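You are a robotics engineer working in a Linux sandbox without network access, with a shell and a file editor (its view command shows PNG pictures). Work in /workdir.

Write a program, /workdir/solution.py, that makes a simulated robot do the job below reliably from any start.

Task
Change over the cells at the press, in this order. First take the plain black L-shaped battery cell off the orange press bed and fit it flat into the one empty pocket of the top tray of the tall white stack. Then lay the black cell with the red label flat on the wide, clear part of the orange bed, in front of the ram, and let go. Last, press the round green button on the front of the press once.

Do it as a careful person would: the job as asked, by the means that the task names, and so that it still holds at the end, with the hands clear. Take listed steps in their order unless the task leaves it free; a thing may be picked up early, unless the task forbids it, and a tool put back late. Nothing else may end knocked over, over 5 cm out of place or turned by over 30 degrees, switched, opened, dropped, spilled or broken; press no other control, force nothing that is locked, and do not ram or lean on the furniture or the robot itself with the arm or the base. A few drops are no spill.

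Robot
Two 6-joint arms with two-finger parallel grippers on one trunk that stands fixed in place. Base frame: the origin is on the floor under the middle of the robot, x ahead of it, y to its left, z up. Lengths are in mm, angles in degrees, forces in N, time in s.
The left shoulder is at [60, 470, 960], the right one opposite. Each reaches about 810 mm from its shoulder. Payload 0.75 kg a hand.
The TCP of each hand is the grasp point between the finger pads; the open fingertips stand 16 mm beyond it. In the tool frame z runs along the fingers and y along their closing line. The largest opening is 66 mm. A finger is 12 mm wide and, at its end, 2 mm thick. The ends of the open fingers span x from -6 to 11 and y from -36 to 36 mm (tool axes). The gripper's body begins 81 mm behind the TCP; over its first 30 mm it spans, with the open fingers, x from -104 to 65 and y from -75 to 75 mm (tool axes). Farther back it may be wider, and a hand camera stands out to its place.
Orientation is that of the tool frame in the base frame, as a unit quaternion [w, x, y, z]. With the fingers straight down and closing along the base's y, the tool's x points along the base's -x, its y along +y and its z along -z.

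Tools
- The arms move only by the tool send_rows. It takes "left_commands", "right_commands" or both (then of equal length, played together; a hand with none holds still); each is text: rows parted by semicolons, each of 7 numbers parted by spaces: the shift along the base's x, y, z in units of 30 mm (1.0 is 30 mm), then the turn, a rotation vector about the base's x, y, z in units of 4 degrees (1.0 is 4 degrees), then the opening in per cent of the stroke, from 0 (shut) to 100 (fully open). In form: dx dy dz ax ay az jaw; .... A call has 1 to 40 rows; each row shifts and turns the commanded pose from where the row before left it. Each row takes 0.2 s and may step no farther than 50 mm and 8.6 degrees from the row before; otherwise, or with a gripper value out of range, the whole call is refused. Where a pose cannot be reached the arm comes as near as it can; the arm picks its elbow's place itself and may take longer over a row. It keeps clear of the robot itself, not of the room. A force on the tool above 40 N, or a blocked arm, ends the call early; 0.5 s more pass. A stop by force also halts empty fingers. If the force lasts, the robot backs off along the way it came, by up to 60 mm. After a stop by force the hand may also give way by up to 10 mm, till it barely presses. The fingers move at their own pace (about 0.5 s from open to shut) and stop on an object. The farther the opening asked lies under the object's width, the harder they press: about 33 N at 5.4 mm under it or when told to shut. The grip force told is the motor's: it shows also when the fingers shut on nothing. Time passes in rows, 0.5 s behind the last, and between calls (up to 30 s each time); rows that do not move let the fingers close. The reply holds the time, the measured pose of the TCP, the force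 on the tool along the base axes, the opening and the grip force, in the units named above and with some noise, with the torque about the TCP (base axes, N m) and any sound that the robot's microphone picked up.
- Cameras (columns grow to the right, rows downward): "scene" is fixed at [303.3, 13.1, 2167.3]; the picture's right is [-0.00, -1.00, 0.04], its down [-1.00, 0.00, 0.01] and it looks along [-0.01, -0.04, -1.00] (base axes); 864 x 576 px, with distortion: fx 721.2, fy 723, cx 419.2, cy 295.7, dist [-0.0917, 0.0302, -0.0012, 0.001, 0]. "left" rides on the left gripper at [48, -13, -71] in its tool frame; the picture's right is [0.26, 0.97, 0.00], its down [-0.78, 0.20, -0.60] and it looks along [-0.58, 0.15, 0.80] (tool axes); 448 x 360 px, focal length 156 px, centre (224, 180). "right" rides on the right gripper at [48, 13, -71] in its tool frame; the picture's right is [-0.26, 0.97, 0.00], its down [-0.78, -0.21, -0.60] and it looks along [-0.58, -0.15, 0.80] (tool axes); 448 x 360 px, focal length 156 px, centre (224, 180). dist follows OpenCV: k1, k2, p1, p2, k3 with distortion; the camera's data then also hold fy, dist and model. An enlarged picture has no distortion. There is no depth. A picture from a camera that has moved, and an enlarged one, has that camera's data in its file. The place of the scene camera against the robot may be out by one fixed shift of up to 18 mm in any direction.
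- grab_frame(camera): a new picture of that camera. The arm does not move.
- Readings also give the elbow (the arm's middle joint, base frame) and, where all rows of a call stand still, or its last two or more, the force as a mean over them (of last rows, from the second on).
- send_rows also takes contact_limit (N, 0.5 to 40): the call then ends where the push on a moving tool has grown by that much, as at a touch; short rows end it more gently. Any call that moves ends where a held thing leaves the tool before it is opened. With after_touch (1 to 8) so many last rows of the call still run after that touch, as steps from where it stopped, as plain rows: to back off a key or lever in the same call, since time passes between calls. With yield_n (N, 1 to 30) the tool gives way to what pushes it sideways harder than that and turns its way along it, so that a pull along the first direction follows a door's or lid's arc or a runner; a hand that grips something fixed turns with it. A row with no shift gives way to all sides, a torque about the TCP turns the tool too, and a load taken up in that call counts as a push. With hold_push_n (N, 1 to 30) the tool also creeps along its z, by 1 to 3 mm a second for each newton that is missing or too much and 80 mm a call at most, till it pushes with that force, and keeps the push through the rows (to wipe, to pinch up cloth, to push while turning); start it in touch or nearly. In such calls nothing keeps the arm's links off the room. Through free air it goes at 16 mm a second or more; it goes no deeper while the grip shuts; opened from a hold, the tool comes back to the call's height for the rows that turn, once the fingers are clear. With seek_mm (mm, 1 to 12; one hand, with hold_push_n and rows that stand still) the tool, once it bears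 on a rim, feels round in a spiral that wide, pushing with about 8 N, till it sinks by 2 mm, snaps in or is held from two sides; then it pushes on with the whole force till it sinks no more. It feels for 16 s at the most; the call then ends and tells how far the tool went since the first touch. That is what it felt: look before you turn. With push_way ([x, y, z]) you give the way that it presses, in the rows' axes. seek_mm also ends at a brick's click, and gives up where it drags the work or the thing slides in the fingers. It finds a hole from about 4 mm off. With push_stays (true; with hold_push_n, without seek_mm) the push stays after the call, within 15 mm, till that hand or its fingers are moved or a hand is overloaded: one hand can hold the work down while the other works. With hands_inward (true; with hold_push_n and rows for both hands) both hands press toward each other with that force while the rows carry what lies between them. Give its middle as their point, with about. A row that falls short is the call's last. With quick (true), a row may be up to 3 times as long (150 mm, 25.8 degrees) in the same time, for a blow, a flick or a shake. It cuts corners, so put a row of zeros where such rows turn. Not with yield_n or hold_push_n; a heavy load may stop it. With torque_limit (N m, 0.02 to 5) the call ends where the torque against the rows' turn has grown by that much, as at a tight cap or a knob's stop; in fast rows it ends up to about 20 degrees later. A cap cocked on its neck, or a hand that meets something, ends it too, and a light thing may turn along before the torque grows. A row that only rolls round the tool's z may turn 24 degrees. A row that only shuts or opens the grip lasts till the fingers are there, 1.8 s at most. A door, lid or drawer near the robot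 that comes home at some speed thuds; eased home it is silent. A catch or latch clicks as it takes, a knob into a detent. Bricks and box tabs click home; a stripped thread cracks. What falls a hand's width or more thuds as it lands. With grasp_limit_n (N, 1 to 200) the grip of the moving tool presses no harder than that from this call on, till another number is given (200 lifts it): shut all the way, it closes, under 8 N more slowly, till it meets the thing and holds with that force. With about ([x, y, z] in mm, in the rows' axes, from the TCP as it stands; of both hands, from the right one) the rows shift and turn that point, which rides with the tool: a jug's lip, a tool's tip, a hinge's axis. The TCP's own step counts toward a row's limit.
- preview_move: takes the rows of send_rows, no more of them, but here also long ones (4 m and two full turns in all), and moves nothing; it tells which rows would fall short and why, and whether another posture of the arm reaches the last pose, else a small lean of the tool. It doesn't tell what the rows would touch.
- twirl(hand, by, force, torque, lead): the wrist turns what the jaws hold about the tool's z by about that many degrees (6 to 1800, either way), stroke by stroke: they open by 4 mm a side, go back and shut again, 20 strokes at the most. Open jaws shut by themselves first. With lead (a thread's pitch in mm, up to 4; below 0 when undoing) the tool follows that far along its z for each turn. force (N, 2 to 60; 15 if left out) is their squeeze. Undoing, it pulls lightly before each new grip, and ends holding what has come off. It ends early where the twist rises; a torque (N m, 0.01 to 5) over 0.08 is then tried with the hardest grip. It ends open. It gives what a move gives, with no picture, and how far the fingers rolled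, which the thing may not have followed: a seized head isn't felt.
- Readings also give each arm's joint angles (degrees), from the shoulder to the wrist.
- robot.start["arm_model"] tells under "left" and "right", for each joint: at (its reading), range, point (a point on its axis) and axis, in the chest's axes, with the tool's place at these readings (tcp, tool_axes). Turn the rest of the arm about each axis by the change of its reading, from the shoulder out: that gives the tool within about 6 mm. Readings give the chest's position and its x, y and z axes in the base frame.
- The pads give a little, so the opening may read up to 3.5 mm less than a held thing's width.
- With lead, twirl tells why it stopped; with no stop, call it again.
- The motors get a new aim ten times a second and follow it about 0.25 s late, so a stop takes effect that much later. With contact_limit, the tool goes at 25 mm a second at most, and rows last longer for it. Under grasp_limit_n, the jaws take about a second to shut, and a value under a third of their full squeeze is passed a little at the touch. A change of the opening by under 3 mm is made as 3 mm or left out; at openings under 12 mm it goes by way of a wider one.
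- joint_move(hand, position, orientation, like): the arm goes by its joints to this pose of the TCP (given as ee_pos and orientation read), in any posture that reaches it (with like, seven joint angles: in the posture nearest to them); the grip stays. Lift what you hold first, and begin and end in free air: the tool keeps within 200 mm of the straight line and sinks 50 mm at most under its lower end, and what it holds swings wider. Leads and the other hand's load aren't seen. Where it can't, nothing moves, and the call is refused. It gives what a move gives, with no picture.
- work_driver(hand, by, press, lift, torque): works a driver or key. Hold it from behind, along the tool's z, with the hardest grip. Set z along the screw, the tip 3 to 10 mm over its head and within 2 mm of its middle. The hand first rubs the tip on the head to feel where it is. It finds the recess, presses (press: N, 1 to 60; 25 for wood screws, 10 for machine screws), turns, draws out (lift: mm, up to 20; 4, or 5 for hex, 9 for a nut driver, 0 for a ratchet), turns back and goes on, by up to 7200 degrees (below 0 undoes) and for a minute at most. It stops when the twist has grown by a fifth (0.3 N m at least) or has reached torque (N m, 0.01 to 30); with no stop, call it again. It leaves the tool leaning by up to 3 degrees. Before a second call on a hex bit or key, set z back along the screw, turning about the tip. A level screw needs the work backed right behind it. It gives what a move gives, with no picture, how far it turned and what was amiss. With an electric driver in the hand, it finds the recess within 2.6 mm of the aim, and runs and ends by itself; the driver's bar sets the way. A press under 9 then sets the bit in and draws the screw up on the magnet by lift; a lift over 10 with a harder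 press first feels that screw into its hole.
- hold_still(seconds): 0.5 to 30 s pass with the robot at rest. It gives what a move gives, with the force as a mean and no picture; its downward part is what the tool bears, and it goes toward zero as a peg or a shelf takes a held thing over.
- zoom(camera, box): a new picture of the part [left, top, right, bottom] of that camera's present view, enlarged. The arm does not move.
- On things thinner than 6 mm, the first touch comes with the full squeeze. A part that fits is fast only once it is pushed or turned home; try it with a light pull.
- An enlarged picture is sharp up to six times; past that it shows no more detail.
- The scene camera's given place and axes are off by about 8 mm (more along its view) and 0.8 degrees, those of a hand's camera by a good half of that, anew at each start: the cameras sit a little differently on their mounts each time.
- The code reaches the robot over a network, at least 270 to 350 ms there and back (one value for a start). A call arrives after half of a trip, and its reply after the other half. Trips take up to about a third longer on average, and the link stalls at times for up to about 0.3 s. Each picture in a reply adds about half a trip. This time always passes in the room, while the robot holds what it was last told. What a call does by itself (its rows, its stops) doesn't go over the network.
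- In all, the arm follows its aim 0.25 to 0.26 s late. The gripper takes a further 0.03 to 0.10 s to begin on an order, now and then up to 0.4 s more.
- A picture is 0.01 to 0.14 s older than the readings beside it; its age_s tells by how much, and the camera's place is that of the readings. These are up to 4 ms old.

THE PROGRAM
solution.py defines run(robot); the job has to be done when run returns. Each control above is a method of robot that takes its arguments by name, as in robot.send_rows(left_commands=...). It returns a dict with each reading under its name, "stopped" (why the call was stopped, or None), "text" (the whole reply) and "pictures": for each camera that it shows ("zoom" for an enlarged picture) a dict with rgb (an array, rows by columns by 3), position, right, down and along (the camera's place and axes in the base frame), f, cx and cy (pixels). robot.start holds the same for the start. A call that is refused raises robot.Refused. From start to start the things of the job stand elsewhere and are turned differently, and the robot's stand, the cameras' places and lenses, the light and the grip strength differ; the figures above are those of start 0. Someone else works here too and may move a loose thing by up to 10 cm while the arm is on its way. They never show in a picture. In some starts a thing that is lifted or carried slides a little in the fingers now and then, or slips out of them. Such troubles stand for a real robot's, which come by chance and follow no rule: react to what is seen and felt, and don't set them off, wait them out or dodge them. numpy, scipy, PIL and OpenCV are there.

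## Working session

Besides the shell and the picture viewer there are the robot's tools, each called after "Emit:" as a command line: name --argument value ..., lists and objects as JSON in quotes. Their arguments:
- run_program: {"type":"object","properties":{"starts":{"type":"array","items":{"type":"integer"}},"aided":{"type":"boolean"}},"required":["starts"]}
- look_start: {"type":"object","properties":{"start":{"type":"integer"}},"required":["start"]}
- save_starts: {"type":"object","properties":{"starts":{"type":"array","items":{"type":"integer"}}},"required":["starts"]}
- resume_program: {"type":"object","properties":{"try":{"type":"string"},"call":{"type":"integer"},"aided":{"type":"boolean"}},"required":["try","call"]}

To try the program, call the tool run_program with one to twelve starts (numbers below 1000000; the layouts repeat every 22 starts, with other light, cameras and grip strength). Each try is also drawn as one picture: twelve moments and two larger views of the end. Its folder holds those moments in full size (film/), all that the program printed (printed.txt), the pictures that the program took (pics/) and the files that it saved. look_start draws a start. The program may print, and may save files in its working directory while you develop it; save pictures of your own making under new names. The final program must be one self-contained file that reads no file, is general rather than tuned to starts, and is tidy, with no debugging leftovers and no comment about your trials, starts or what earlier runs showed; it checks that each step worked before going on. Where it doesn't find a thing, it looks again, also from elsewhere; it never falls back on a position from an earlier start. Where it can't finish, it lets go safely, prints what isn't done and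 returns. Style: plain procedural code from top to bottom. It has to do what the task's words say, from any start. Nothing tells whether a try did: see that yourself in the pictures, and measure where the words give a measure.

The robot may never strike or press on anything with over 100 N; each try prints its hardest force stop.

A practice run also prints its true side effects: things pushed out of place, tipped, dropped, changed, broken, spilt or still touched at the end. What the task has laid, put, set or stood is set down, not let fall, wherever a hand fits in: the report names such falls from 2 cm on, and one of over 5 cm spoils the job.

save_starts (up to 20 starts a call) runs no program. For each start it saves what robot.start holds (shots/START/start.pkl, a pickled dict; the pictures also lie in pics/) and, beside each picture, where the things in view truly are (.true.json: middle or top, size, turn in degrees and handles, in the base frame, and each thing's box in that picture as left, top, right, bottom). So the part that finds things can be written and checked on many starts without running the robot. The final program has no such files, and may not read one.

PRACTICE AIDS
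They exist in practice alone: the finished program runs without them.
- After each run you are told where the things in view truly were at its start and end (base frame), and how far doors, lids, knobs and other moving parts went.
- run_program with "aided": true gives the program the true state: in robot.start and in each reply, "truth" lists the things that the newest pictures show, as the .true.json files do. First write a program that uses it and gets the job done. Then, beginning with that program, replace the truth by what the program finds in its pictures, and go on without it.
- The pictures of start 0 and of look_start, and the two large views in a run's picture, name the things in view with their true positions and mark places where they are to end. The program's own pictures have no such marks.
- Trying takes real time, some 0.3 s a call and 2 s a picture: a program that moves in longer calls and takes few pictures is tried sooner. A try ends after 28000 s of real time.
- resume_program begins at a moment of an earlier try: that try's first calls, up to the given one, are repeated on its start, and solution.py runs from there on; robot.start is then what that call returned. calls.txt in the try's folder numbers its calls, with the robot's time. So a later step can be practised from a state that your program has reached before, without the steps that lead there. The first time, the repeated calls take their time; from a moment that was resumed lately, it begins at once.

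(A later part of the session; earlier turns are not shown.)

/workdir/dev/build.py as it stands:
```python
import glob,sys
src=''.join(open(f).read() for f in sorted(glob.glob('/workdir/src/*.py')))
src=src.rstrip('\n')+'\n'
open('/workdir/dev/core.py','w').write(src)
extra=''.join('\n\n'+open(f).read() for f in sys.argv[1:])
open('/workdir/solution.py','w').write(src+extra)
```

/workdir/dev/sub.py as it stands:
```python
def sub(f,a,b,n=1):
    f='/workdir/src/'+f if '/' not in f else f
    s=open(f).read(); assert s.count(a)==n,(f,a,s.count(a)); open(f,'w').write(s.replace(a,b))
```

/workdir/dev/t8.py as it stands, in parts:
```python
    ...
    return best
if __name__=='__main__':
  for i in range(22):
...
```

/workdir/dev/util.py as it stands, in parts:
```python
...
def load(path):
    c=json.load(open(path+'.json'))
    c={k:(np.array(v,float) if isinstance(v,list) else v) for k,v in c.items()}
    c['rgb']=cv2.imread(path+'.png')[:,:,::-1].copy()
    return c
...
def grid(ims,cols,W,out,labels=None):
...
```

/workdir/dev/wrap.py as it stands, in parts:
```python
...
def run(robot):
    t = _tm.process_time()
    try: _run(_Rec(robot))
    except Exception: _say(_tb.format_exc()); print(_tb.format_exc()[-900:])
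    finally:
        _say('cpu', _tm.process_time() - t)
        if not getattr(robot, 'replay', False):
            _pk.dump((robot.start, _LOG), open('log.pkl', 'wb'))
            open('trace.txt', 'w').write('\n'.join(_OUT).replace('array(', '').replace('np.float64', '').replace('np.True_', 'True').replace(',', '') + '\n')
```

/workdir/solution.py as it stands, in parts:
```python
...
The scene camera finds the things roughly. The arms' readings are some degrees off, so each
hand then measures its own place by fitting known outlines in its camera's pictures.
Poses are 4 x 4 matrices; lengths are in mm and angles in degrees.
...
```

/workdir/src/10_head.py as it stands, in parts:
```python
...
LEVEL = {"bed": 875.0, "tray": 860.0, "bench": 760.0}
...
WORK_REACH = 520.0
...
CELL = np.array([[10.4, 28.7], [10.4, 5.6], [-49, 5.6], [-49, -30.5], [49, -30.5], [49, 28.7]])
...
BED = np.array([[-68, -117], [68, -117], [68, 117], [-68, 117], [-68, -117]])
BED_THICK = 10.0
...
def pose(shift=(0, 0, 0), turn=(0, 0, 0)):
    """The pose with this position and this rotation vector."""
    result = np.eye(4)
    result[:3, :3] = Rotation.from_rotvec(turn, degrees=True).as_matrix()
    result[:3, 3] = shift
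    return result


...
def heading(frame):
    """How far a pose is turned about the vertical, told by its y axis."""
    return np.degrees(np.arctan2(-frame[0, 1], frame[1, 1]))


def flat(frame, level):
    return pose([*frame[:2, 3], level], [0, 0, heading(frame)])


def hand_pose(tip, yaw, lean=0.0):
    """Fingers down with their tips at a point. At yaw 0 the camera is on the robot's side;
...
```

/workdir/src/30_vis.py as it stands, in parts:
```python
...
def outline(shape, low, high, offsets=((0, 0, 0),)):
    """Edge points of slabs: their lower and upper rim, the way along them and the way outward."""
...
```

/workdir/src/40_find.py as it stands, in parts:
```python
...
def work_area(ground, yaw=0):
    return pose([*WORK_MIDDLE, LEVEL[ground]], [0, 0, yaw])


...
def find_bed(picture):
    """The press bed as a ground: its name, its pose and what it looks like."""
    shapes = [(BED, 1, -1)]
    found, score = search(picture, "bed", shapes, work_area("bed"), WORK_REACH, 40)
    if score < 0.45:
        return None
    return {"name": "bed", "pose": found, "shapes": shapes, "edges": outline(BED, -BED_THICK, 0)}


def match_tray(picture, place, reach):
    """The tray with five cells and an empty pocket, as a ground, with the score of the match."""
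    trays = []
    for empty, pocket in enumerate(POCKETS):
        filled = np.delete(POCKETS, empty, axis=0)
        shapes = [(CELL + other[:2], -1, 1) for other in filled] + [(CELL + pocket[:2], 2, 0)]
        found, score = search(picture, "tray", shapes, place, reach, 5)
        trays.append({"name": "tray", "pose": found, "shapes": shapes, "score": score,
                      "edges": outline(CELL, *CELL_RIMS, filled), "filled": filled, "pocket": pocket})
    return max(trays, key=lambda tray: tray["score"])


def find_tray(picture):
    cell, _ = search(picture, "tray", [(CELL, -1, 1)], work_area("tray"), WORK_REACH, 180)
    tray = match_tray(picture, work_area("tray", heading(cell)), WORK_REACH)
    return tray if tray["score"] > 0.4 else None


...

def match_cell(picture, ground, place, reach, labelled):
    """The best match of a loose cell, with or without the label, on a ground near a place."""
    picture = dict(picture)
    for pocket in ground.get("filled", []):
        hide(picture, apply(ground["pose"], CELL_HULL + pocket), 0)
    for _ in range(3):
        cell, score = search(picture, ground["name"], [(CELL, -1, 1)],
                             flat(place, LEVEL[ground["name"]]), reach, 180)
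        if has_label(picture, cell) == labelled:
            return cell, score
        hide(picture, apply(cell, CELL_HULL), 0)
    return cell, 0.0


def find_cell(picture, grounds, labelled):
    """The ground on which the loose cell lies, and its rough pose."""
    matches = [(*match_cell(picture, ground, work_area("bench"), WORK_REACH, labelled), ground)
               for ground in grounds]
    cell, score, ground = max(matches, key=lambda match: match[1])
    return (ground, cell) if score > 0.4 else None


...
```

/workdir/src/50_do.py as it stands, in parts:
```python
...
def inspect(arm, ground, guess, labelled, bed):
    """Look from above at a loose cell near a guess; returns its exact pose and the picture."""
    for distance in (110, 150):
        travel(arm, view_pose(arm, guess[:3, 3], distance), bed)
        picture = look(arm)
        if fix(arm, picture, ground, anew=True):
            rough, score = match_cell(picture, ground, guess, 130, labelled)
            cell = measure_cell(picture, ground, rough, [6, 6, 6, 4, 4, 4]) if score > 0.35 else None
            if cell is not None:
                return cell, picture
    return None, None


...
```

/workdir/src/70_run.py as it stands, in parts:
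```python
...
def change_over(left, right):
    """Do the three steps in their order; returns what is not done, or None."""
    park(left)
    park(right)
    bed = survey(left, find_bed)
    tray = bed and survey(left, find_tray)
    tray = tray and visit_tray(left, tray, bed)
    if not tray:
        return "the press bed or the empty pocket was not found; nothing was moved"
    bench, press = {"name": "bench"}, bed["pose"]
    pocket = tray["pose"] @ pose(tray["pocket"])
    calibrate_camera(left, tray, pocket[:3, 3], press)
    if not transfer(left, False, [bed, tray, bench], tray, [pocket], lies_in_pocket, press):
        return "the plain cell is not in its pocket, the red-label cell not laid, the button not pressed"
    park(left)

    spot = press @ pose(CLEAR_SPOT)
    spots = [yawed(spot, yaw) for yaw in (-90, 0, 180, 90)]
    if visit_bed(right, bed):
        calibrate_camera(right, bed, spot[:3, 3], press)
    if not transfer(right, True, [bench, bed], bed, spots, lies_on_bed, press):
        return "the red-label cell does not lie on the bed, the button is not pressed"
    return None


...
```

Emit:
run_program --starts '[0]' --aided true

```text
start 0: the program ran to its end; ended at 187 s after 63 calls; force stops 0; side effects: none; picture: runs/007_start0/film.png
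truly, at the start (base frame, mm): battery cell middle [430.0, 11.0, 877.0], turned -44.0 degrees; top tray middle right pocket top [429.0, 201.0, 860.0], turned -89.0 degrees; red-flagged battery cell middle [390.0, -340.0, 762.0], turned -90.0 degrees; orange press bed top [425.0, -2.0, 875.0], turned -90.0 degrees; green press button middle [368.0, -110.0, 836.0], slid to -0.0 (shut 0.0, open 3.0); cell tabs middle [368.0, 169.0, 863.0], turned to 12.7 degrees (shut 0.0, open 20.0); battery cell middle [330.0, 199.0, 862.0], turned -89.0 degrees; cell tabs middle [478.0, 16.0, 878.0], turned to 18.0 degrees (shut 0.0, open 20.0); press ram middle [529.0, -50.0, 931.0], slid to 0.0 (shut 0.0, open 10.0); cell tray middle [426.0, 263.0, 861.0], turned -89.0 degrees; cell tabs middle [364.0, 293.0, 863.0], turned to 17.4 degrees (shut 0.0, open 20.0); cell tray middle [426.0, 263.0, 852.0], turned -89.0 degrees; battery cell middle [528.0, 203.0, 862.0], turned -89.0 degrees; cell tray middle [426.0, 263.0, 842.0], turned -89.0 degrees; cell tray middle [426.0, 263.0, 833.0], turned -89.0 degrees; battery cell middle [327.0, 322.0, 862.0], turned -89.0 degrees
truly, at the end (base frame, mm): battery cell middle [430.0, 11.0, 877.0], turned -44.0 degrees; top tray middle right pocket top [429.0, 201.0, 860.0], turned -89.0 degrees; red-flagged battery cell middle [390.0, -340.0, 762.0], turned -90.0 degrees; orange press bed top [425.0, -2.0, 875.0], turned -90.0 degrees; green press button middle [368.0, -110.0, 836.0], slid to -0.0 (shut 0.0, open 3.0); battery cell middle [327.0, 322.0, 862.0], turned -89.0 degrees; battery cell middle [426.0, 325.0, 862.0], turned -88.0 degrees; cell tabs middle [364.0, 293.0, 863.0], turned to 17.4 degrees (shut 0.0, open 20.0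); digital caliper middle [393.0, -440.0, 763.0], turned -167.0 degrees; cell tabs middle [463.0, 295.0, 863.0], turned to 17.4 degrees (shut 0.0, open 20.0); caliper thumb wheel middle [439.0, -434.0, 766.0], turned to 38.2 degrees (shut 0.0, open 360.0); battery cell middle [524.0, 327.0, 862.0], turned -89.0 degrees; cell tray middle [426.0, 263.0, 861.0], turned -89.0 degrees; caliper slider middle [483.0, -436.0, 769.0], slid to 4.0 (shut 0.0, open 190.0); cell tray middle [426.0, 263.0, 852.0], turned -89.0 degrees; cell tray middle [426.0, 263.0, 842.0], turned -89.0 degrees
truly, parts that move: green press button slides from 0 (shut) to 3 (open) mm: -0 at the start, -0 to -0 on the way, -0 at the end; cell tabs turns from 0 (shut) to 20 (open) degrees: 12.7 at the start, 12.7 to 12.7 on the way, 12.7 at the end; cell tabs turns from 0 (shut) to 20 (open) degrees: 18 at the start, 18 to 18 on the way, 18 at the end; press ram slides from 0 (shut) to 10 (open) mm: 0 at the start, 0 to 0 on the way, 0 at the end; cell tabs turns from 0 (shut) to 20 (open) degrees: 17.4 at the start, 17.4 to 17.4 on the way, 17.4 at the end; cell tabs turns from 0 (shut) to 20 (open) degrees: 17.4 at the start, 17.4 to 17.4 on the way, 17.4 at the end; press power switch turns from -22 (shut) to 22 (open) degrees: 22 at the start, 22 to 22 on the way, 22 at the end; caliper thumb wheel turns from 0 (shut) to 360 (open) degrees: 38.2 at the start, 38.2 to 38.2 on the way, 38.2 at the end
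Not done: the plain cell is not in its pocket, the red-label cell not laid, the button not pressed.
```

```bash
cd /workdir; head -40 runs/007_start0/trace.txt | cut -c1-170; tail -1 runs/007_start0/trace.txt
cat > dev/replay.py <<'E'
# replays a logged run through the present solution.py (as long as the calls agree in kind)
import sys,pickle,glob,os
sys.path.insert(0,'/workdir/dev')
from util import *
import numpy as np
class End(BaseException):pass
class Replay:
    replay=True
    class Refused(Exception):pass
    def __init__(s,run,upto=9999):
        s.start,s.log=pickle.load(open(glob.glob(f'/workdir/runs/{run}*/log.pkl')[0],'rb'));s.k=0;s.upto=upto
    def __getattr__(s,n):
        def f(**k):
            if s.k>=min(s.upto,len(s.log)) or s.log[s.k][0]!=n:raise End()
            s.k+=1;return s.log[s.k-1][2]
        return f
def replay(run,upto=9999,own=True):
    G={'__name__':'sol'};src=glob.glob(f'/workdir/runs/{run}*/solution.py')[0] if own else '/workdir/solution.py'
    exec(compile(open(src).read(),src,'exec'),G)
    try:G['run'](Replay(run,upto))
    except End:pass
    return G
def overlay(G,calls,s=2):
    ims=[]
    for c in calls:
        fs=[f for f in G['_FITS'] if f[0]==c]
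        if not fs: ims.append(G['_LOG'][c-1][2]['pictures']['zoom']['rgb']);continue
        p=fs[0][1];im=cv2.resize(p['rgb'],None,fx=s,fy=s,interpolation=cv2.INTER_CUBIC)
        best={}
        for f in fs:
            k=len(f[2][0])
            if k not in best or f[4][2]>=best[k][4][2]:best[k]=f
        for _,q,e,guess,out in best.values():
            for fr,col in((guess,(255,255,0)),(out[0],(0,255,0))):
                f=np.linalg.inv(q['eye'])@fr;low,high,ways,o=e
                facing=np.sum((np.linalg.inv(f)[:3,3]-high)*o,axis=1)>0
                P=G['apply'](f,np.where(facing[:,None],low,high));pl=G['pixels'](q,P);u=(pl+.5)*s-.5
                cl=G['sample'](q['clear'],pl[None],outside=0.)[0]
                for a,z,v in zip(u,P[:,2],cl):
                    if z>10 and abs(a).max()<5000 and v>.99:cv2.circle(im,(int(round(a[0]*16)),int(round(a[1]*16))),16 if col[0]==0 else 8,col,-1,cv2.LINE_AA,4)
        ims.append(im)
    return ims
if __name__=='__main__':
    run,cols,W=sys.argv[1],int(sys.argv[2]),int(sys.argv[3]);calls=[int(a) for a in sys.argv[4:]]
    G=replay(run,max(calls)+1)
    grid(overlay(G,calls),cols,W,'/workdir/v/a.png',calls)
E
```

```text
head: cannot open 'runs/007_start0/trace.txt' for reading: No such file or directory
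tail: cannot open 'runs/007_start0/trace.txt' for reading: No such file or directory
```

```bash
cd /workdir; ls -laR runs/007_start0 | grep -v '_zoom\|png' | head -30; cat runs/007_start0/printed.txt; head -12 runs/007_start0/calls.txt | cut -c1-200
```

```text
runs/007_start0:
total 1404
drwxr-xr-x 4 agent agent    4096 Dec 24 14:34 .
drwxr-xr-x 9 agent agent    4096 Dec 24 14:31 ..
-rw-r--r-- 1 agent agent    1126 Jan  1  1970 calls.txt
drwxr-xr-x 2 agent agent    4096 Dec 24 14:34 film
drwxr-xr-x 2 agent agent    4096 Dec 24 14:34 pics
-rw-r--r-- 1 agent agent     100 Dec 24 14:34 printed.txt
-rw-r--r-- 1 agent agent   39862 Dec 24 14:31 solution.py

runs/007_start0/film:
total 2900
drwxr-xr-x 2 agent agent   4096 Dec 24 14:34 .
drwxr-xr-x 4 agent agent   4096 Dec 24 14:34 ..

runs/007_start0/pics:
total 13512
drwxr-xr-x 2 agent agent   4096 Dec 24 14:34 .
drwxr-xr-x 4 agent agent   4096 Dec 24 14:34 ..
-rw-r--r-- 1 agent agent    195 Jan  1  1970 000_left.json
-rw-r--r-- 1 agent agent    199 Jan  1  1970 000_right.json
-rw-r--r-- 1 agent agent    273 Jan  1  1970 000_scene.json
Not done: the plain cell is not in its pocket, the red-label cell not laid, the button not pressed.
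1 4.9 s send_rows
2 9.1 s send_rows
3 9.4 s zoom
4 9.9 s zoom
5 15.1 s send_rows
6 15.4 s zoom
7 19.7 s send_rows
8 20.0 s zoom
9 26.2 s send_rows
10 26.5 s zoom
11 33.6 s send_rows
12 33.9 s zoom
```

```bash
cd /workdir; sed -i "s/if not getattr(robot, 'replay', False):/if type(robot).__name__ != 'Replay':/" dev/wrap.py; python3 dev/build.py dev/wrap.py; ls runs/007_start0/pics | grep png | head -12
```

```text
000_left.png
000_right.png
000_scene.png
004_zoom.png
005_zoom.png
008_zoom.png
010_zoom.png
013_zoom.png
016_zoom.png
018_zoom.png
021_zoom.png
024_zoom.png
```

View /workdir/runs/007_start0/film.png

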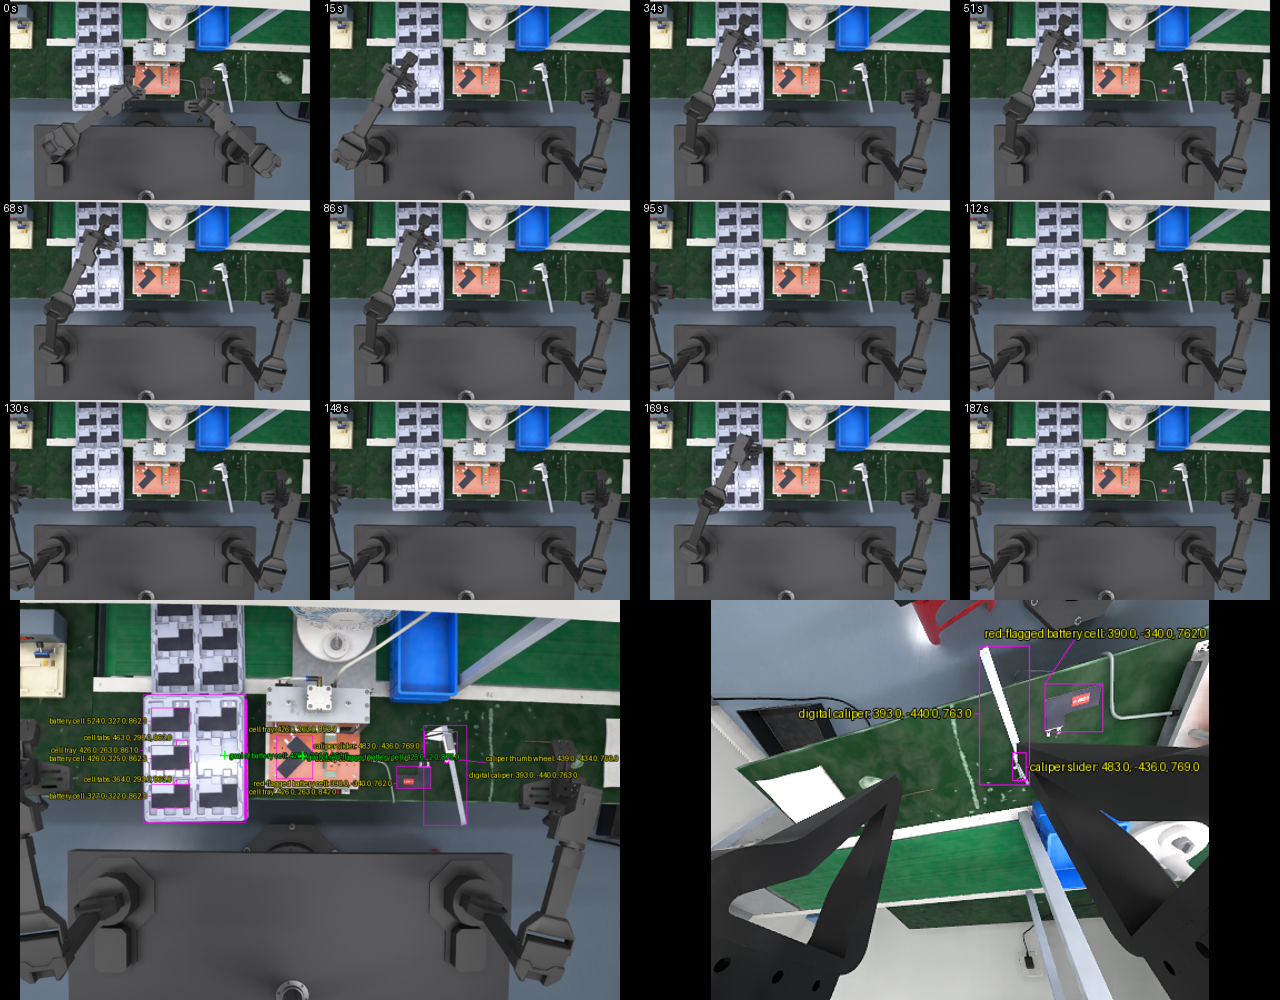

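```bash
cd /workdir; python3 - <<'E'
import sys; sys.path.insert(0,'dev')
from sub import sub
sub('40_find.py','''    return {"name": "bed", "pose": found, "shapes": shapes, "edges": outline(BED, -BED_THICK, 0)}''','''    return {"name": "bed", "pose": found, "reach": 120, "shapes": shapes,
            "edges": outline(BED, -BED_THICK, 0)}''')
sub('40_find.py','"pose": found, "shapes": shapes, "score": score,','"pose": found, "reach": 160, "shapes": shapes, "score": score,')
sub('40_find.py','def match_cell(picture, ground, place, reach, labelled):','def match_cell(picture, ground, labelled):')
sub('40_find.py','on a ground near a place."""','on a ground."""')
sub('40_find.py','''[(CELL, -1, 1)],
                             flat(place, LEVEL[ground["name"]]), reach, 180)''','''[(CELL, -1, 1)], ground["pose"], ground["reach"], 180)''')
sub('40_find.py','''    matches = [(*match_cell(picture, ground, work_area("bench"), WORK_REACH, labelled), ground)
               for ground in grounds]''','''    matches = [(*match_cell(picture, ground, labelled), ground) for ground in grounds]''')
sub('50_do.py','match_cell(picture, ground, guess, 130, labelled)','match_cell(picture, ground, labelled)')
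sub('70_run.py','''    bench, press = {"name": "bench"}, bed["pose"]''','''    bench, press = {"name": "bench", "pose": work_area("bench"), "reach": WORK_REACH}, bed["pose"]''')
sub('10_head.py','''def flat(frame, level):
    return pose([*frame[:2, 3], level], [0, 0, heading(frame)])


''','')
E
python3 dev/build.py dev/wrap.py
```

```text
(no output)
```

Emit:
run_program --starts '[0]' --aided true

```text
start 0: the program ran to its end; ended at 190 s after 141 calls; force stops 0; side effects: none; picture: runs/008_start0/film.png
truly, at the start (base frame, mm): battery cell middle [430.0, 11.0, 877.0], turned -44.0 degrees; top tray middle right pocket top [429.0, 201.0, 860.0], turned -89.0 degrees; red-flagged battery cell middle [390.0, -340.0, 762.0], turned -90.0 degrees; orange press bed top [425.0, -2.0, 875.0], turned -90.0 degrees; green press button middle [368.0, -110.0, 836.0], slid to -0.0 (shut 0.0, open 3.0); cell tabs middle [368.0, 169.0, 863.0], turned to 12.7 degrees (shut 0.0, open 20.0); battery cell middle [330.0, 199.0, 862.0], turned -89.0 degrees; cell tabs middle [478.0, 16.0, 878.0], turned to 18.0 degrees (shut 0.0, open 20.0); press ram middle [529.0, -50.0, 931.0], slid to 0.0 (shut 0.0, open 10.0); cell tray middle [426.0, 263.0, 861.0], turned -89.0 degrees; cell tabs middle [364.0, 293.0, 863.0], turned to 17.4 degrees (shut 0.0, open 20.0); cell tray middle [426.0, 263.0, 852.0], turned -89.0 degrees; battery cell middle [528.0, 203.0, 862.0], turned -89.0 degrees; cell tray middle [426.0, 263.0, 842.0], turned -89.0 degrees; cell tray middle [426.0, 263.0, 833.0], turned -89.0 degrees; battery cell middle [327.0, 322.0, 862.0], turned -89.0 degrees
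truly, at the end (base frame, mm): battery cell middle [430.0, 11.0, 877.0], turned -44.0 degrees; top tray middle right pocket top [429.0, 201.0, 860.0], turned -89.0 degrees; red-flagged battery cell middle [390.0, -340.0, 762.0], turned -90.0 degrees; orange press bed top [425.0, -2.0, 875.0], turned -90.0 degrees; green press button middle [368.0, -110.0, 836.0], slid to -0.0 (shut 0.0, open 3.0); battery cell middle [327.0, 322.0, 862.0], turned -89.0 degrees; battery cell middle [426.0, 325.0, 862.0], turned -88.0 degrees; cell tabs middle [364.0, 293.0, 863.0], turned to 17.4 degrees (shut 0.0, open 20.0); digital caliper middle [393.0, -440.0, 763.0], turned -167.0 degrees; caliper thumb wheel middle [439.0, -434.0, 766.0], turned to 38.2 degrees (shut 0.0, open 360.0); cell tabs middle [463.0, 295.0, 863.0], turned to 17.4 degrees (shut 0.0, open 20.0); battery cell middle [524.0, 327.0, 862.0], turned -89.0 degrees; cell tray middle [426.0, 263.0, 861.0], turned -89.0 degrees; caliper slider middle [483.0, -436.0, 769.0], slid to 4.0 (shut 0.0, open 190.0); cell tray middle [426.0, 263.0, 852.0], turned -89.0 degrees; cell tabs middle [427.0, -371.0, 762.0], turned to -0.0 degrees (shut 0.0, open 20.0)
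truly, parts that move: green press button slides from 0 (shut) to 3 (open) mm: -0 at the start, -0 to -0 on the way, -0 at the end; cell tabs turns from 0 (shut) to 20 (open) degrees: 12.7 at the start, 12.7 to 12.7 on the way, 12.7 at the end; cell tabs turns from 0 (shut) to 20 (open) degrees: 18 at the start, 18 to 18 on the way, 18 at the end; press ram slides from 0 (shut) to 10 (open) mm: 0 at the start, 0 to 0 on the way, 0 at the end; cell tabs turns from 0 (shut) to 20 (open) degrees: 17.4 at the start, 17.4 to 17.4 on the way, 17.4 at the end; cell tabs turns from 0 (shut) to 20 (open) degrees: 17.4 at the start, 17.4 to 17.4 on the way, 17.4 at the end; press power switch turns from -22 (shut) to 22 (open) degrees: 22 at the start, 22 to 22 on the way, 22 at the end; caliper thumb wheel turns from 0 (shut) to 360 (open) degrees: 38.2 at the start, 38.2 to 38.2 on the way, 38.2 at the end
Not done: the plain cell is not in its pocket, the red-label cell not laid, the button not pressed.
```

```bash
cd /workdir; head -120 runs/008_start0/trace.txt | cut -c1-170; tail -1 runs/008_start0/trace.txt
```

```text
  1 move ('left' [ 330.  540. 1060.   -0.   -0.   -0.]) 'miss' [-2.  -0.4  2.6 -1.3  0.5 -0.1]) 'w' 65.9 'e101' 'F' [ 4. -0. -4.]))
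  2 move ('right' [ 330. -540. 1060.   -0.   -0.   -0.]) 'miss' [-0.7  0.3  2.   1.1  0.5  0. ]) 'w' 65.9 'e101' 'F' [10. -2.  3.]))
  3 find_bed [414. -45. 875.  -0.   0.   0.]
  4 match_tray ([417. 270. 860. -90.   0.   0.]) [62.  0.]) 0.92)
  5 move ('left' [ 401.8  278.5 1059.2  -29.3   -4.4    2.4]) 'miss' [ 3.   0.2 -1.   0.1  0.1  0.2]) 'w' 65.9 'e82' 'F' [ 15. -10.   7.]))
  6 match_tray ([423. 243. 860. -83.   0.   0.]) [62.  0.]) 0.72)
  6 fix ('tray' True [-7.  13.6  2.   3.4 -0.9 -6.6]) '0.92/391')
  6 match_tray ([417. 270. 860. -90.   0.   0.]) [62.  0.]) 0.76)
  7 move ('left' [382.3 233.5 895.1 -36.3 -12.    8.8]) 'miss' [-3.9  2.7 -2.   0.5 -0.1 -0.1]) 'w' 65.9 'e113' 'F' [ 1. -2.  7.]))
  8 calibrate_camera (True [ 49.7  -9.5 -71.5]) '0.94/68')
  9 move ('left' [ 330.  540. 1060.   -0.   -0.   -0.]) 'miss' [ 3.3 -2.2  3.9 -0.7 -0.4  0. ]) 'w' 65.9 'e100' 'F' [-12.  -3.  -9.]))
 10 match_cell ('bed' [416.  17. 875. -44.   0.   0.]) 0.8)
 10 match_cell ('tray' [534. 111. 860.  -0.   0.   0.]) 0.55)
 10 match_cell ('bench' [ 468. -420.  760.   12.    0.    0.]) 0.61)
 11 move ('left' [398.4  39.4 981.3 -51.8  -9.2  11.7]) 'miss' [-1.8 -1.  -8.3  1.1  0.1  0.2]) 'w' 65.9 'e61' 'F' [ 17. -21.   4.]))
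 12 fix ('bed' True [-6.7  5.6 -0.9  3.4 -1.  -5.4]) '0.93/214')
 12 match_cell ('bed' [418.  17. 875. -43.   0.   0.]) 0.78)
 12 measure_cell ([419.7  15.4 873.5 -44.    0.2  -0.4]) '1.00/100')
 12 plan_grip (48.0 [417. 208. 860. -90.   0.   0.]) (0 22 0))
 13 move ('left' [411.    6.4 910.3 -44.  -15.3  14.5]) 'miss' [-1.9  2.8 -1.5 -0.1 -0.4  0.1]) 'w' 65.9 'e70' 'F' [ 3. -4.  6.]))
 14 fix ('bed' True [-9.3  4.5 -1.   3.9 -1.5 -5.7]) '0.92/175')
 14 measure_cell ([419.4  15.2 874.6 -44.    0.2  -0.1]) '1.00/100')
 15 move ('left' [410.7   6.2 886.4 -44.  -15.3  14.8]) 'miss' [ 0.3  2.2  0.3  0.  -0.   0.1]) 'w' 48.0 'e72' 'F' [ 2. -4.  7.]))
 16 fix ('bed' True [-9.9  4.5 -2.2  3.8 -1.9 -5.7]) '0.89/136')
 16 measure_cell ([419.2  15.3 874.4 -43.8   0.1   0.1]) '1.00/95')
 17 move ('left' [410.6   6.3 874.8 -43.8 -15.4  15. ]) 'miss' [ 0.2  0.8  3.1 -0.3 -0.2 -0.3]) 'w' 47.7 'e72' 'F' [ 2. -3. 14.]))
 18 fix ('bed' True [-10.4   4.6  -2.    3.8  -2.2  -5.8]) '0.91/130')
 18 measure_cell ([419.1  15.4 874.4 -43.9  -0.1   0.2]) '1.00/93')
 19 move ('left' [410.5   6.4 873.8 -43.9 -15.6  15.1]) 'miss' [ 1.1 -2.1  4.3 -0.5 -0.4 -0.3]) 'w' 47.7 'e72' 'F' [-7. 12. 11.]))
 20 fix ('bed' True [-10.4   4.   -2.1   3.9  -2.4  -5.6]) '0.90/132')
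 20 measure_cell ([419.1  15.4 874.4 -43.9  -0.2   0. ]) '1.00/90')
 21 move ('left' [410.4   6.4 872.7 -43.9 -15.7  14.9]) 'miss' [ 1.4 -2.7  5.2 -0.9 -0.4  0.2]) 'w' 48.0 'e72' 'F' [  9. -13.  16.]))
 22 fix ('bed' True [-10.5   4.1  -2.2   4.   -2.3  -5.7]) '0.90/130')
 22 measure_cell ([419.   15.5 874.4 -43.8  -0.2   0. ]) '1.00/90')
 23 move ('left' [410.4   6.5 872.7 -43.8 -15.6  14.9]) 'miss' [ 1.2 -2.6  5.2 -0.8 -0.4  0.1]) 'w' 48.0 'e72' 'F' [ 3. -7. 14.]))
 24 fix ('bed' True [-10.4   4.1  -2.2   3.8  -2.4  -5.7]) '0.91/132')
 24 measure_cell ([419.1  15.5 874.3 -43.9  -0.3   0.2]) '1.00/89')
 25 move ('left' [411.8   3.6 912.9 -43.8 -16.2  15.7]) 'miss' [ -4.3   7.4 -21.5   2.4   1.3   0.2]) 'w' 48.0 'e70' 'F' [ -0.   1. -10.]))
 26 set_opening (66.0 65.9 0.0)
 26 pick False
 27 move ('left' [402.   37.7 979.8 -51.7  -9.2  11.6]) 'miss' [ 3.3 -1.3  0.6 -0.2  0.1  0.3]) 'w' 65.9 'e58' 'F' [-16.  18.  -7.]))
 28 fix ('bed' True [-8.   5.7 -1.7  3.5 -1.7 -5.4]) '0.94/215')
 28 match_cell ('bed' [418.  17. 875. -42.   0.   0.]) 0.76)
 28 measure_cell ([419.6  15.1 872.1 -44.1  -0.6   0.1]) '1.00/100')
 28 plan_grip (57.0 [417. 208. 860. -90.   0.   0.]) (0 22 -4.5))
 29 move ('left' [407.8   2.9 908.8 -44.1 -15.9  15. ]) 'miss' [-3.2  2.4  0.8  0.3 -0.1 -0.2]) 'w' 65.9 'e70' 'F' [ 2. -2.  6.]))
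 30 fix ('bed' True [-10.5   4.5  -2.3   3.9  -2.7  -5.6]) '0.92/176')
 30 measure_cell ([419.2  15.3 873.5 -44.1  -0.8   0.1]) '1.00/100')
 31 move ('left' [407.4   3.1 885.2 -44.1 -16.2  15. ]) 'miss' [-2.  -0.7 -1.  -0.2  0.   0. ]) 'w' 57.0 'e71' 'F' [ 1. -5.  6.]))
 32 fix ('bed' True [-10.5   4.3  -2.7   3.8  -2.6  -5.8]) '0.91/152')
 32 measure_cell ([419.   15.5 874.  -44.   -0.4   0.3]) '1.00/92')
 33 move ('left' [407.2   3.3 874.4 -44.  -15.8  15.2]) 'miss' [-0.3 -0.2  3.1 -0.1 -0.  -0.3]) 'w' 57.0 'e72' 'F' [-0. -2. 11.]))
 34 fix ('bed' True [-10.4   4.6  -2.7   3.6  -2.6  -5.9]) '0.93/149')
 34 measure_cell ([419.1  15.7 873.9 -44.   -0.3   0.4]) '1.00/93')
 35 move ('left' [407.3   3.4 873.3 -44.  -15.8  15.3]) 'miss' [-0.4 -0.3  4.3 -0.1 -0.5 -0.5]) 'w' 57.0 'e72' 'F' [-12.  17.   8.]))
 36 fix ('bed' True [-10.5   4.7  -2.6   3.7  -2.6  -5.8]) '0.93/148')
 36 measure_cell ([419.1  15.7 873.9 -44.   -0.4   0.3]) '1.00/93')
 37 move ('left' [407.3   3.5 872.2 -44.  -15.8  15.2]) 'miss' [-0.3 -0.2  5.2 -0.2 -0.1  0.1]) 'w' 57.0 'e72' 'F' [-8.  8. 16.]))
 38 fix ('bed' True [-10.5   4.7  -2.4   3.7  -2.6  -5.8]) '0.92/148')
 38 measure_cell ([419.1  15.6 874.  -44.   -0.3   0.4]) '1.00/93')
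 39 move ('left' [407.3   3.4 872.4 -44.  -15.7  15.3]) 'miss' [ 0.2 -0.5  5.1 -0.4  0.   0.8]) 'w' 57.0 'e72' 'F' [-14.  14.  18.]))
 40 fix ('bed' True [-10.9   4.7  -2.1   3.7  -2.6  -5.8]) '0.93/150')
 40 measure_cell ([419.   15.6 874.1 -44.   -0.3   0.4]) '1.00/92')
 41 move ('left' [407.1   2.8 912.8 -43.2 -15.9  15.5]) 'miss' [  2.1  -0.7 -18.7   0.9   0.7   0.2]) 'w' 57.0 'e68' 'F' [-3.  3. -7.]))
 42 set_opening (66.0 65.9 0.1)
 42 pick False
 43 move ('left' [402.   37.4 978.4 -51.7  -9.2  11.6]) 'miss' [ 3.2  1.1 -0.5 -0.3  0.1 -0. ]) 'w' 65.9 'e59' 'F' [-13.  14.  -5.]))
 44 fix ('bed' True [-7.3  6.1 -1.3  3.4 -1.3 -5.3]) '0.93/214')
 44 match_cell ('bed' [418.  17. 875. -42.   0.   0.]) 0.78)
 44 measure_cell ([419.6  15.3 872.8 -44.   -0.2  -0. ]) '1.00/100')
 44 plan_grip (66.0 [417. 208. 860. -90.   0.   0.]) (0 15 -9))
 45 move ('left' [404.7  -0.2 909.  -44.  -10.8  10.3]) 'miss' [-3.4  1.1 -1.9  0.4 -0.2 -0.1]) 'w' 65.9 'e58' 'F' [ 4. -5.  6.]))
 46 fix ('bed' True [-9.5  5.1 -2.4  3.5 -2.2 -5.6]) '0.92/171')
 46 measure_cell ([419.3  15.3 873.5 -44.   -0.5   0.1]) '1.00/100')
 47 move ('left' [404.3  -0.1 884.7 -44.  -11.1  10.4]) 'miss' [-2.5  3.  -5.9  0.7  0.4  0.1]) 'w' 65.9 'e61' 'F' [ 2. -4.  6.]))
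 48 fix ('bed' True [-9.9  5.6 -2.7  3.3 -2.3 -5.8]) '0.90/147')
 48 measure_cell ([419.2  15.6 873.6 -44.1  -0.4   0.3]) '1.00/94')
 49 move ('left' [404.2   0.2 873.3 -44.1 -11.   10.6]) 'miss' [-0.6 -0.1  3.3  0.1  0.1 -0.6]) 'w' 65.9 'e60' 'F' [-9. 11.  4.]))
 50 fix ('bed' True [-9.9  5.4 -2.5  3.3 -2.5 -5.8]) '0.90/137')
 50 measure_cell ([419.2  15.6 873.8 -44.1  -0.4   0.4]) '1.00/92')
 51 move ('left' [404.2   0.2 872.6 -44.1 -11.   10.7]) 'miss' [ 0.4 -1.   4.3 -0.7 -0.4  0.5]) 'w' 65.9 'e61' 'F' [ 10. -14.  15.]))
 52 fix ('bed' True [-10.2   5.3  -2.5   3.4  -2.4  -5.8]) '0.90/139')
 52 measure_cell ([419.2  15.6 873.8 -44.1  -0.3   0.4]) '1.00/91')
 53 move ('left' [404.3   0.2 871.6 -44.1 -10.9  10.7]) 'miss' [-0.3 -0.8  5.3 -0.2 -0.2 -0.4]) 'w' 65.9 'e61' 'F' [-2. -1. 12.]))
 54 fix ('bed' True [-10.1   5.4  -2.6   3.3  -2.5  -5.9]) '0.90/138')
 54 measure_cell ([419.2  15.6 873.8 -44.1  -0.5   0.3]) '1.00/91')
 55 move ('left' [404.2   0.2 871.5 -44.1 -11.1  10.6]) 'miss' [ 0.  -0.9  5.  -0.3 -0.2 -0.2]) 'w' 65.6 'e61' 'F' [  8. -13.  20.]))
 56 fix ('bed' True [-10.1   5.3  -2.3   3.3  -2.4  -5.8]) '0.90/138')
 56 measure_cell ([419.2  15.6 873.9 -44.1  -0.4   0.3]) '1.00/91')
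 57 move ('left' [404.3  -0.8 911.9 -44.2 -11.2  11. ]) 'miss' [  0.1   2.8 -14.9   1.2   0.8   0.3]) 'w' 65.9 'e57' 'F' [-5.  4. -8.]))
 58 set_opening (66.0 65.9 0.0)
 58 pick False
 59 move ('left' [401.9  37.6 979.  -51.7  -9.2  11.6]) 'miss' [ 4.  -1.  -5.   0.2  0.3  0.6]) 'w' 65.9 'e57' 'F' [ 18. -22.   5.]))
 60 fix ('bed' True [-10.2   5.8  -2.8   3.4  -2.4  -5.4]) '0.93/210')
 60 match_cell ('bed' [418.  17. 875. -42.   0.   0.]) 0.8)
 60 measure_cell ([419.5  15.2 871.7 -43.9  -1.2   0. ]) '1.00/100')
 60 plan_grip (57.0 [417. 208. 860. -90.   0.   0.]) (0 15 -4.5))
 61 move ('left' [407.7   2.9 907.8 -43.9 -11.9  10.3]) 'miss' [-2.5  2.2  0.  -0.3 -0.2 -0.7]) 'w' 65.9 'e59' 'F' [ 2. -4.  6.]))
 62 fix ('bed' True [-9.5  5.4 -2.1  3.5 -2.1 -5.5]) '0.92/165')
 62 measure_cell ([419.3  15.2 873.6 -44.   -0.6  -0.2]) '1.00/100')
 63 move ('left' [407.5   3.  884.7 -44.  -11.2  10.1]) 'miss' [ 3.   2.6  0.   0.2 -0.   0.3]) 'w' 57.0 'e60' 'F' [-1. -1.  5.]))
 64 fix ('bed' True [-9.8  5.6 -3.   3.4 -2.5 -5.8]) '0.89/135')
 64 measure_cell ([419.3  15.5 873.4 -44.   -0.8   0.1]) '1.00/96')
 65 move ('left' [407.5   3.3 873.  -44.  -11.4  10.4]) 'miss' [ 1.3  1.5  3.2  0.  -0.2  0.1]) 'w' 56.6 'e61' 'F' [ 7. -8. 15.]))
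 66 fix ('bed' True [-10.    5.4  -2.3   3.4  -2.3  -5.8]) '0.89/131')
 66 measure_cell ([419.3  15.5 873.8 -44.   -0.4   0.3]) '1.00/94')
 67 move ('left' [407.5   3.3 872.5 -44.  -11.1  10.5]) 'miss' [ 1.   1.1  4.4  0.  -0.4 -0.1]) 'w' 56.3 'e61' 'F' [ 7. -4. 16.]))
 68 fix ('bed' True [-10.1   5.6  -2.5   3.4  -2.4  -5.8]) '0.89/131')
 68 measure_cell ([419.3  15.6 873.7 -44.   -0.6   0.3]) '1.00/94')
 69 move ('left' [407.4   3.4 871.4 -44.  -11.2  10.5]) 'miss' [ 0.9  0.6  5.4 -0.  -0.5 -0.7]) 'w' 56.0 'e61' 'F' [ 6. -2. 20.]))
 70 fix ('bed' True [-9.8  5.7 -2.2  3.3 -2.2 -5.8]) '0.89/131')
 70 measure_cell ([419.4  15.5 873.9 -44.   -0.3   0.3]) '1.00/93')
 71 move ('left' [407.5   3.2 871.6 -44.  -10.9  10.6]) 'miss' [ 1.4 -1.1  5.7 -1.1  0.1  1.5]) 'w' 57.6 'e61' 'F' [ 0.  4. 18.]))
 72 fix ('bed' True [-10.2   5.7  -2.4   3.4  -2.4  -5.7]) '0.89/134')
 72 measure_cell ([419.2  15.5 873.9 -44.   -0.3   0.3]) '1.00/93')
 73 move ('left' [408.6   1.7 912.2 -42.5 -11.3  11.3]) 'miss' [ -7.9  -2.5 -20.8   1.2   1.1  -0.7]) 'w' 57.0 'e58' 'F' [-1.  3. -8.]))
 74 set_opening (66.0 65.9 0.0)
 74 pick False
 75 move ('left' [401.9  37.5 978.  -51.7  -9.2  11.6]) 'miss' [ 3.4 -2.5  0.5 -0.1  0.1  0.2]) 'w' 65.9 'e57' 'F' [ 18. -22.   5.]))
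 76 fix ('bed' True [-7.7  5.8 -1.9  3.4 -1.5 -5.4]) '0.93/214')
cpu 9.494943271999999
```

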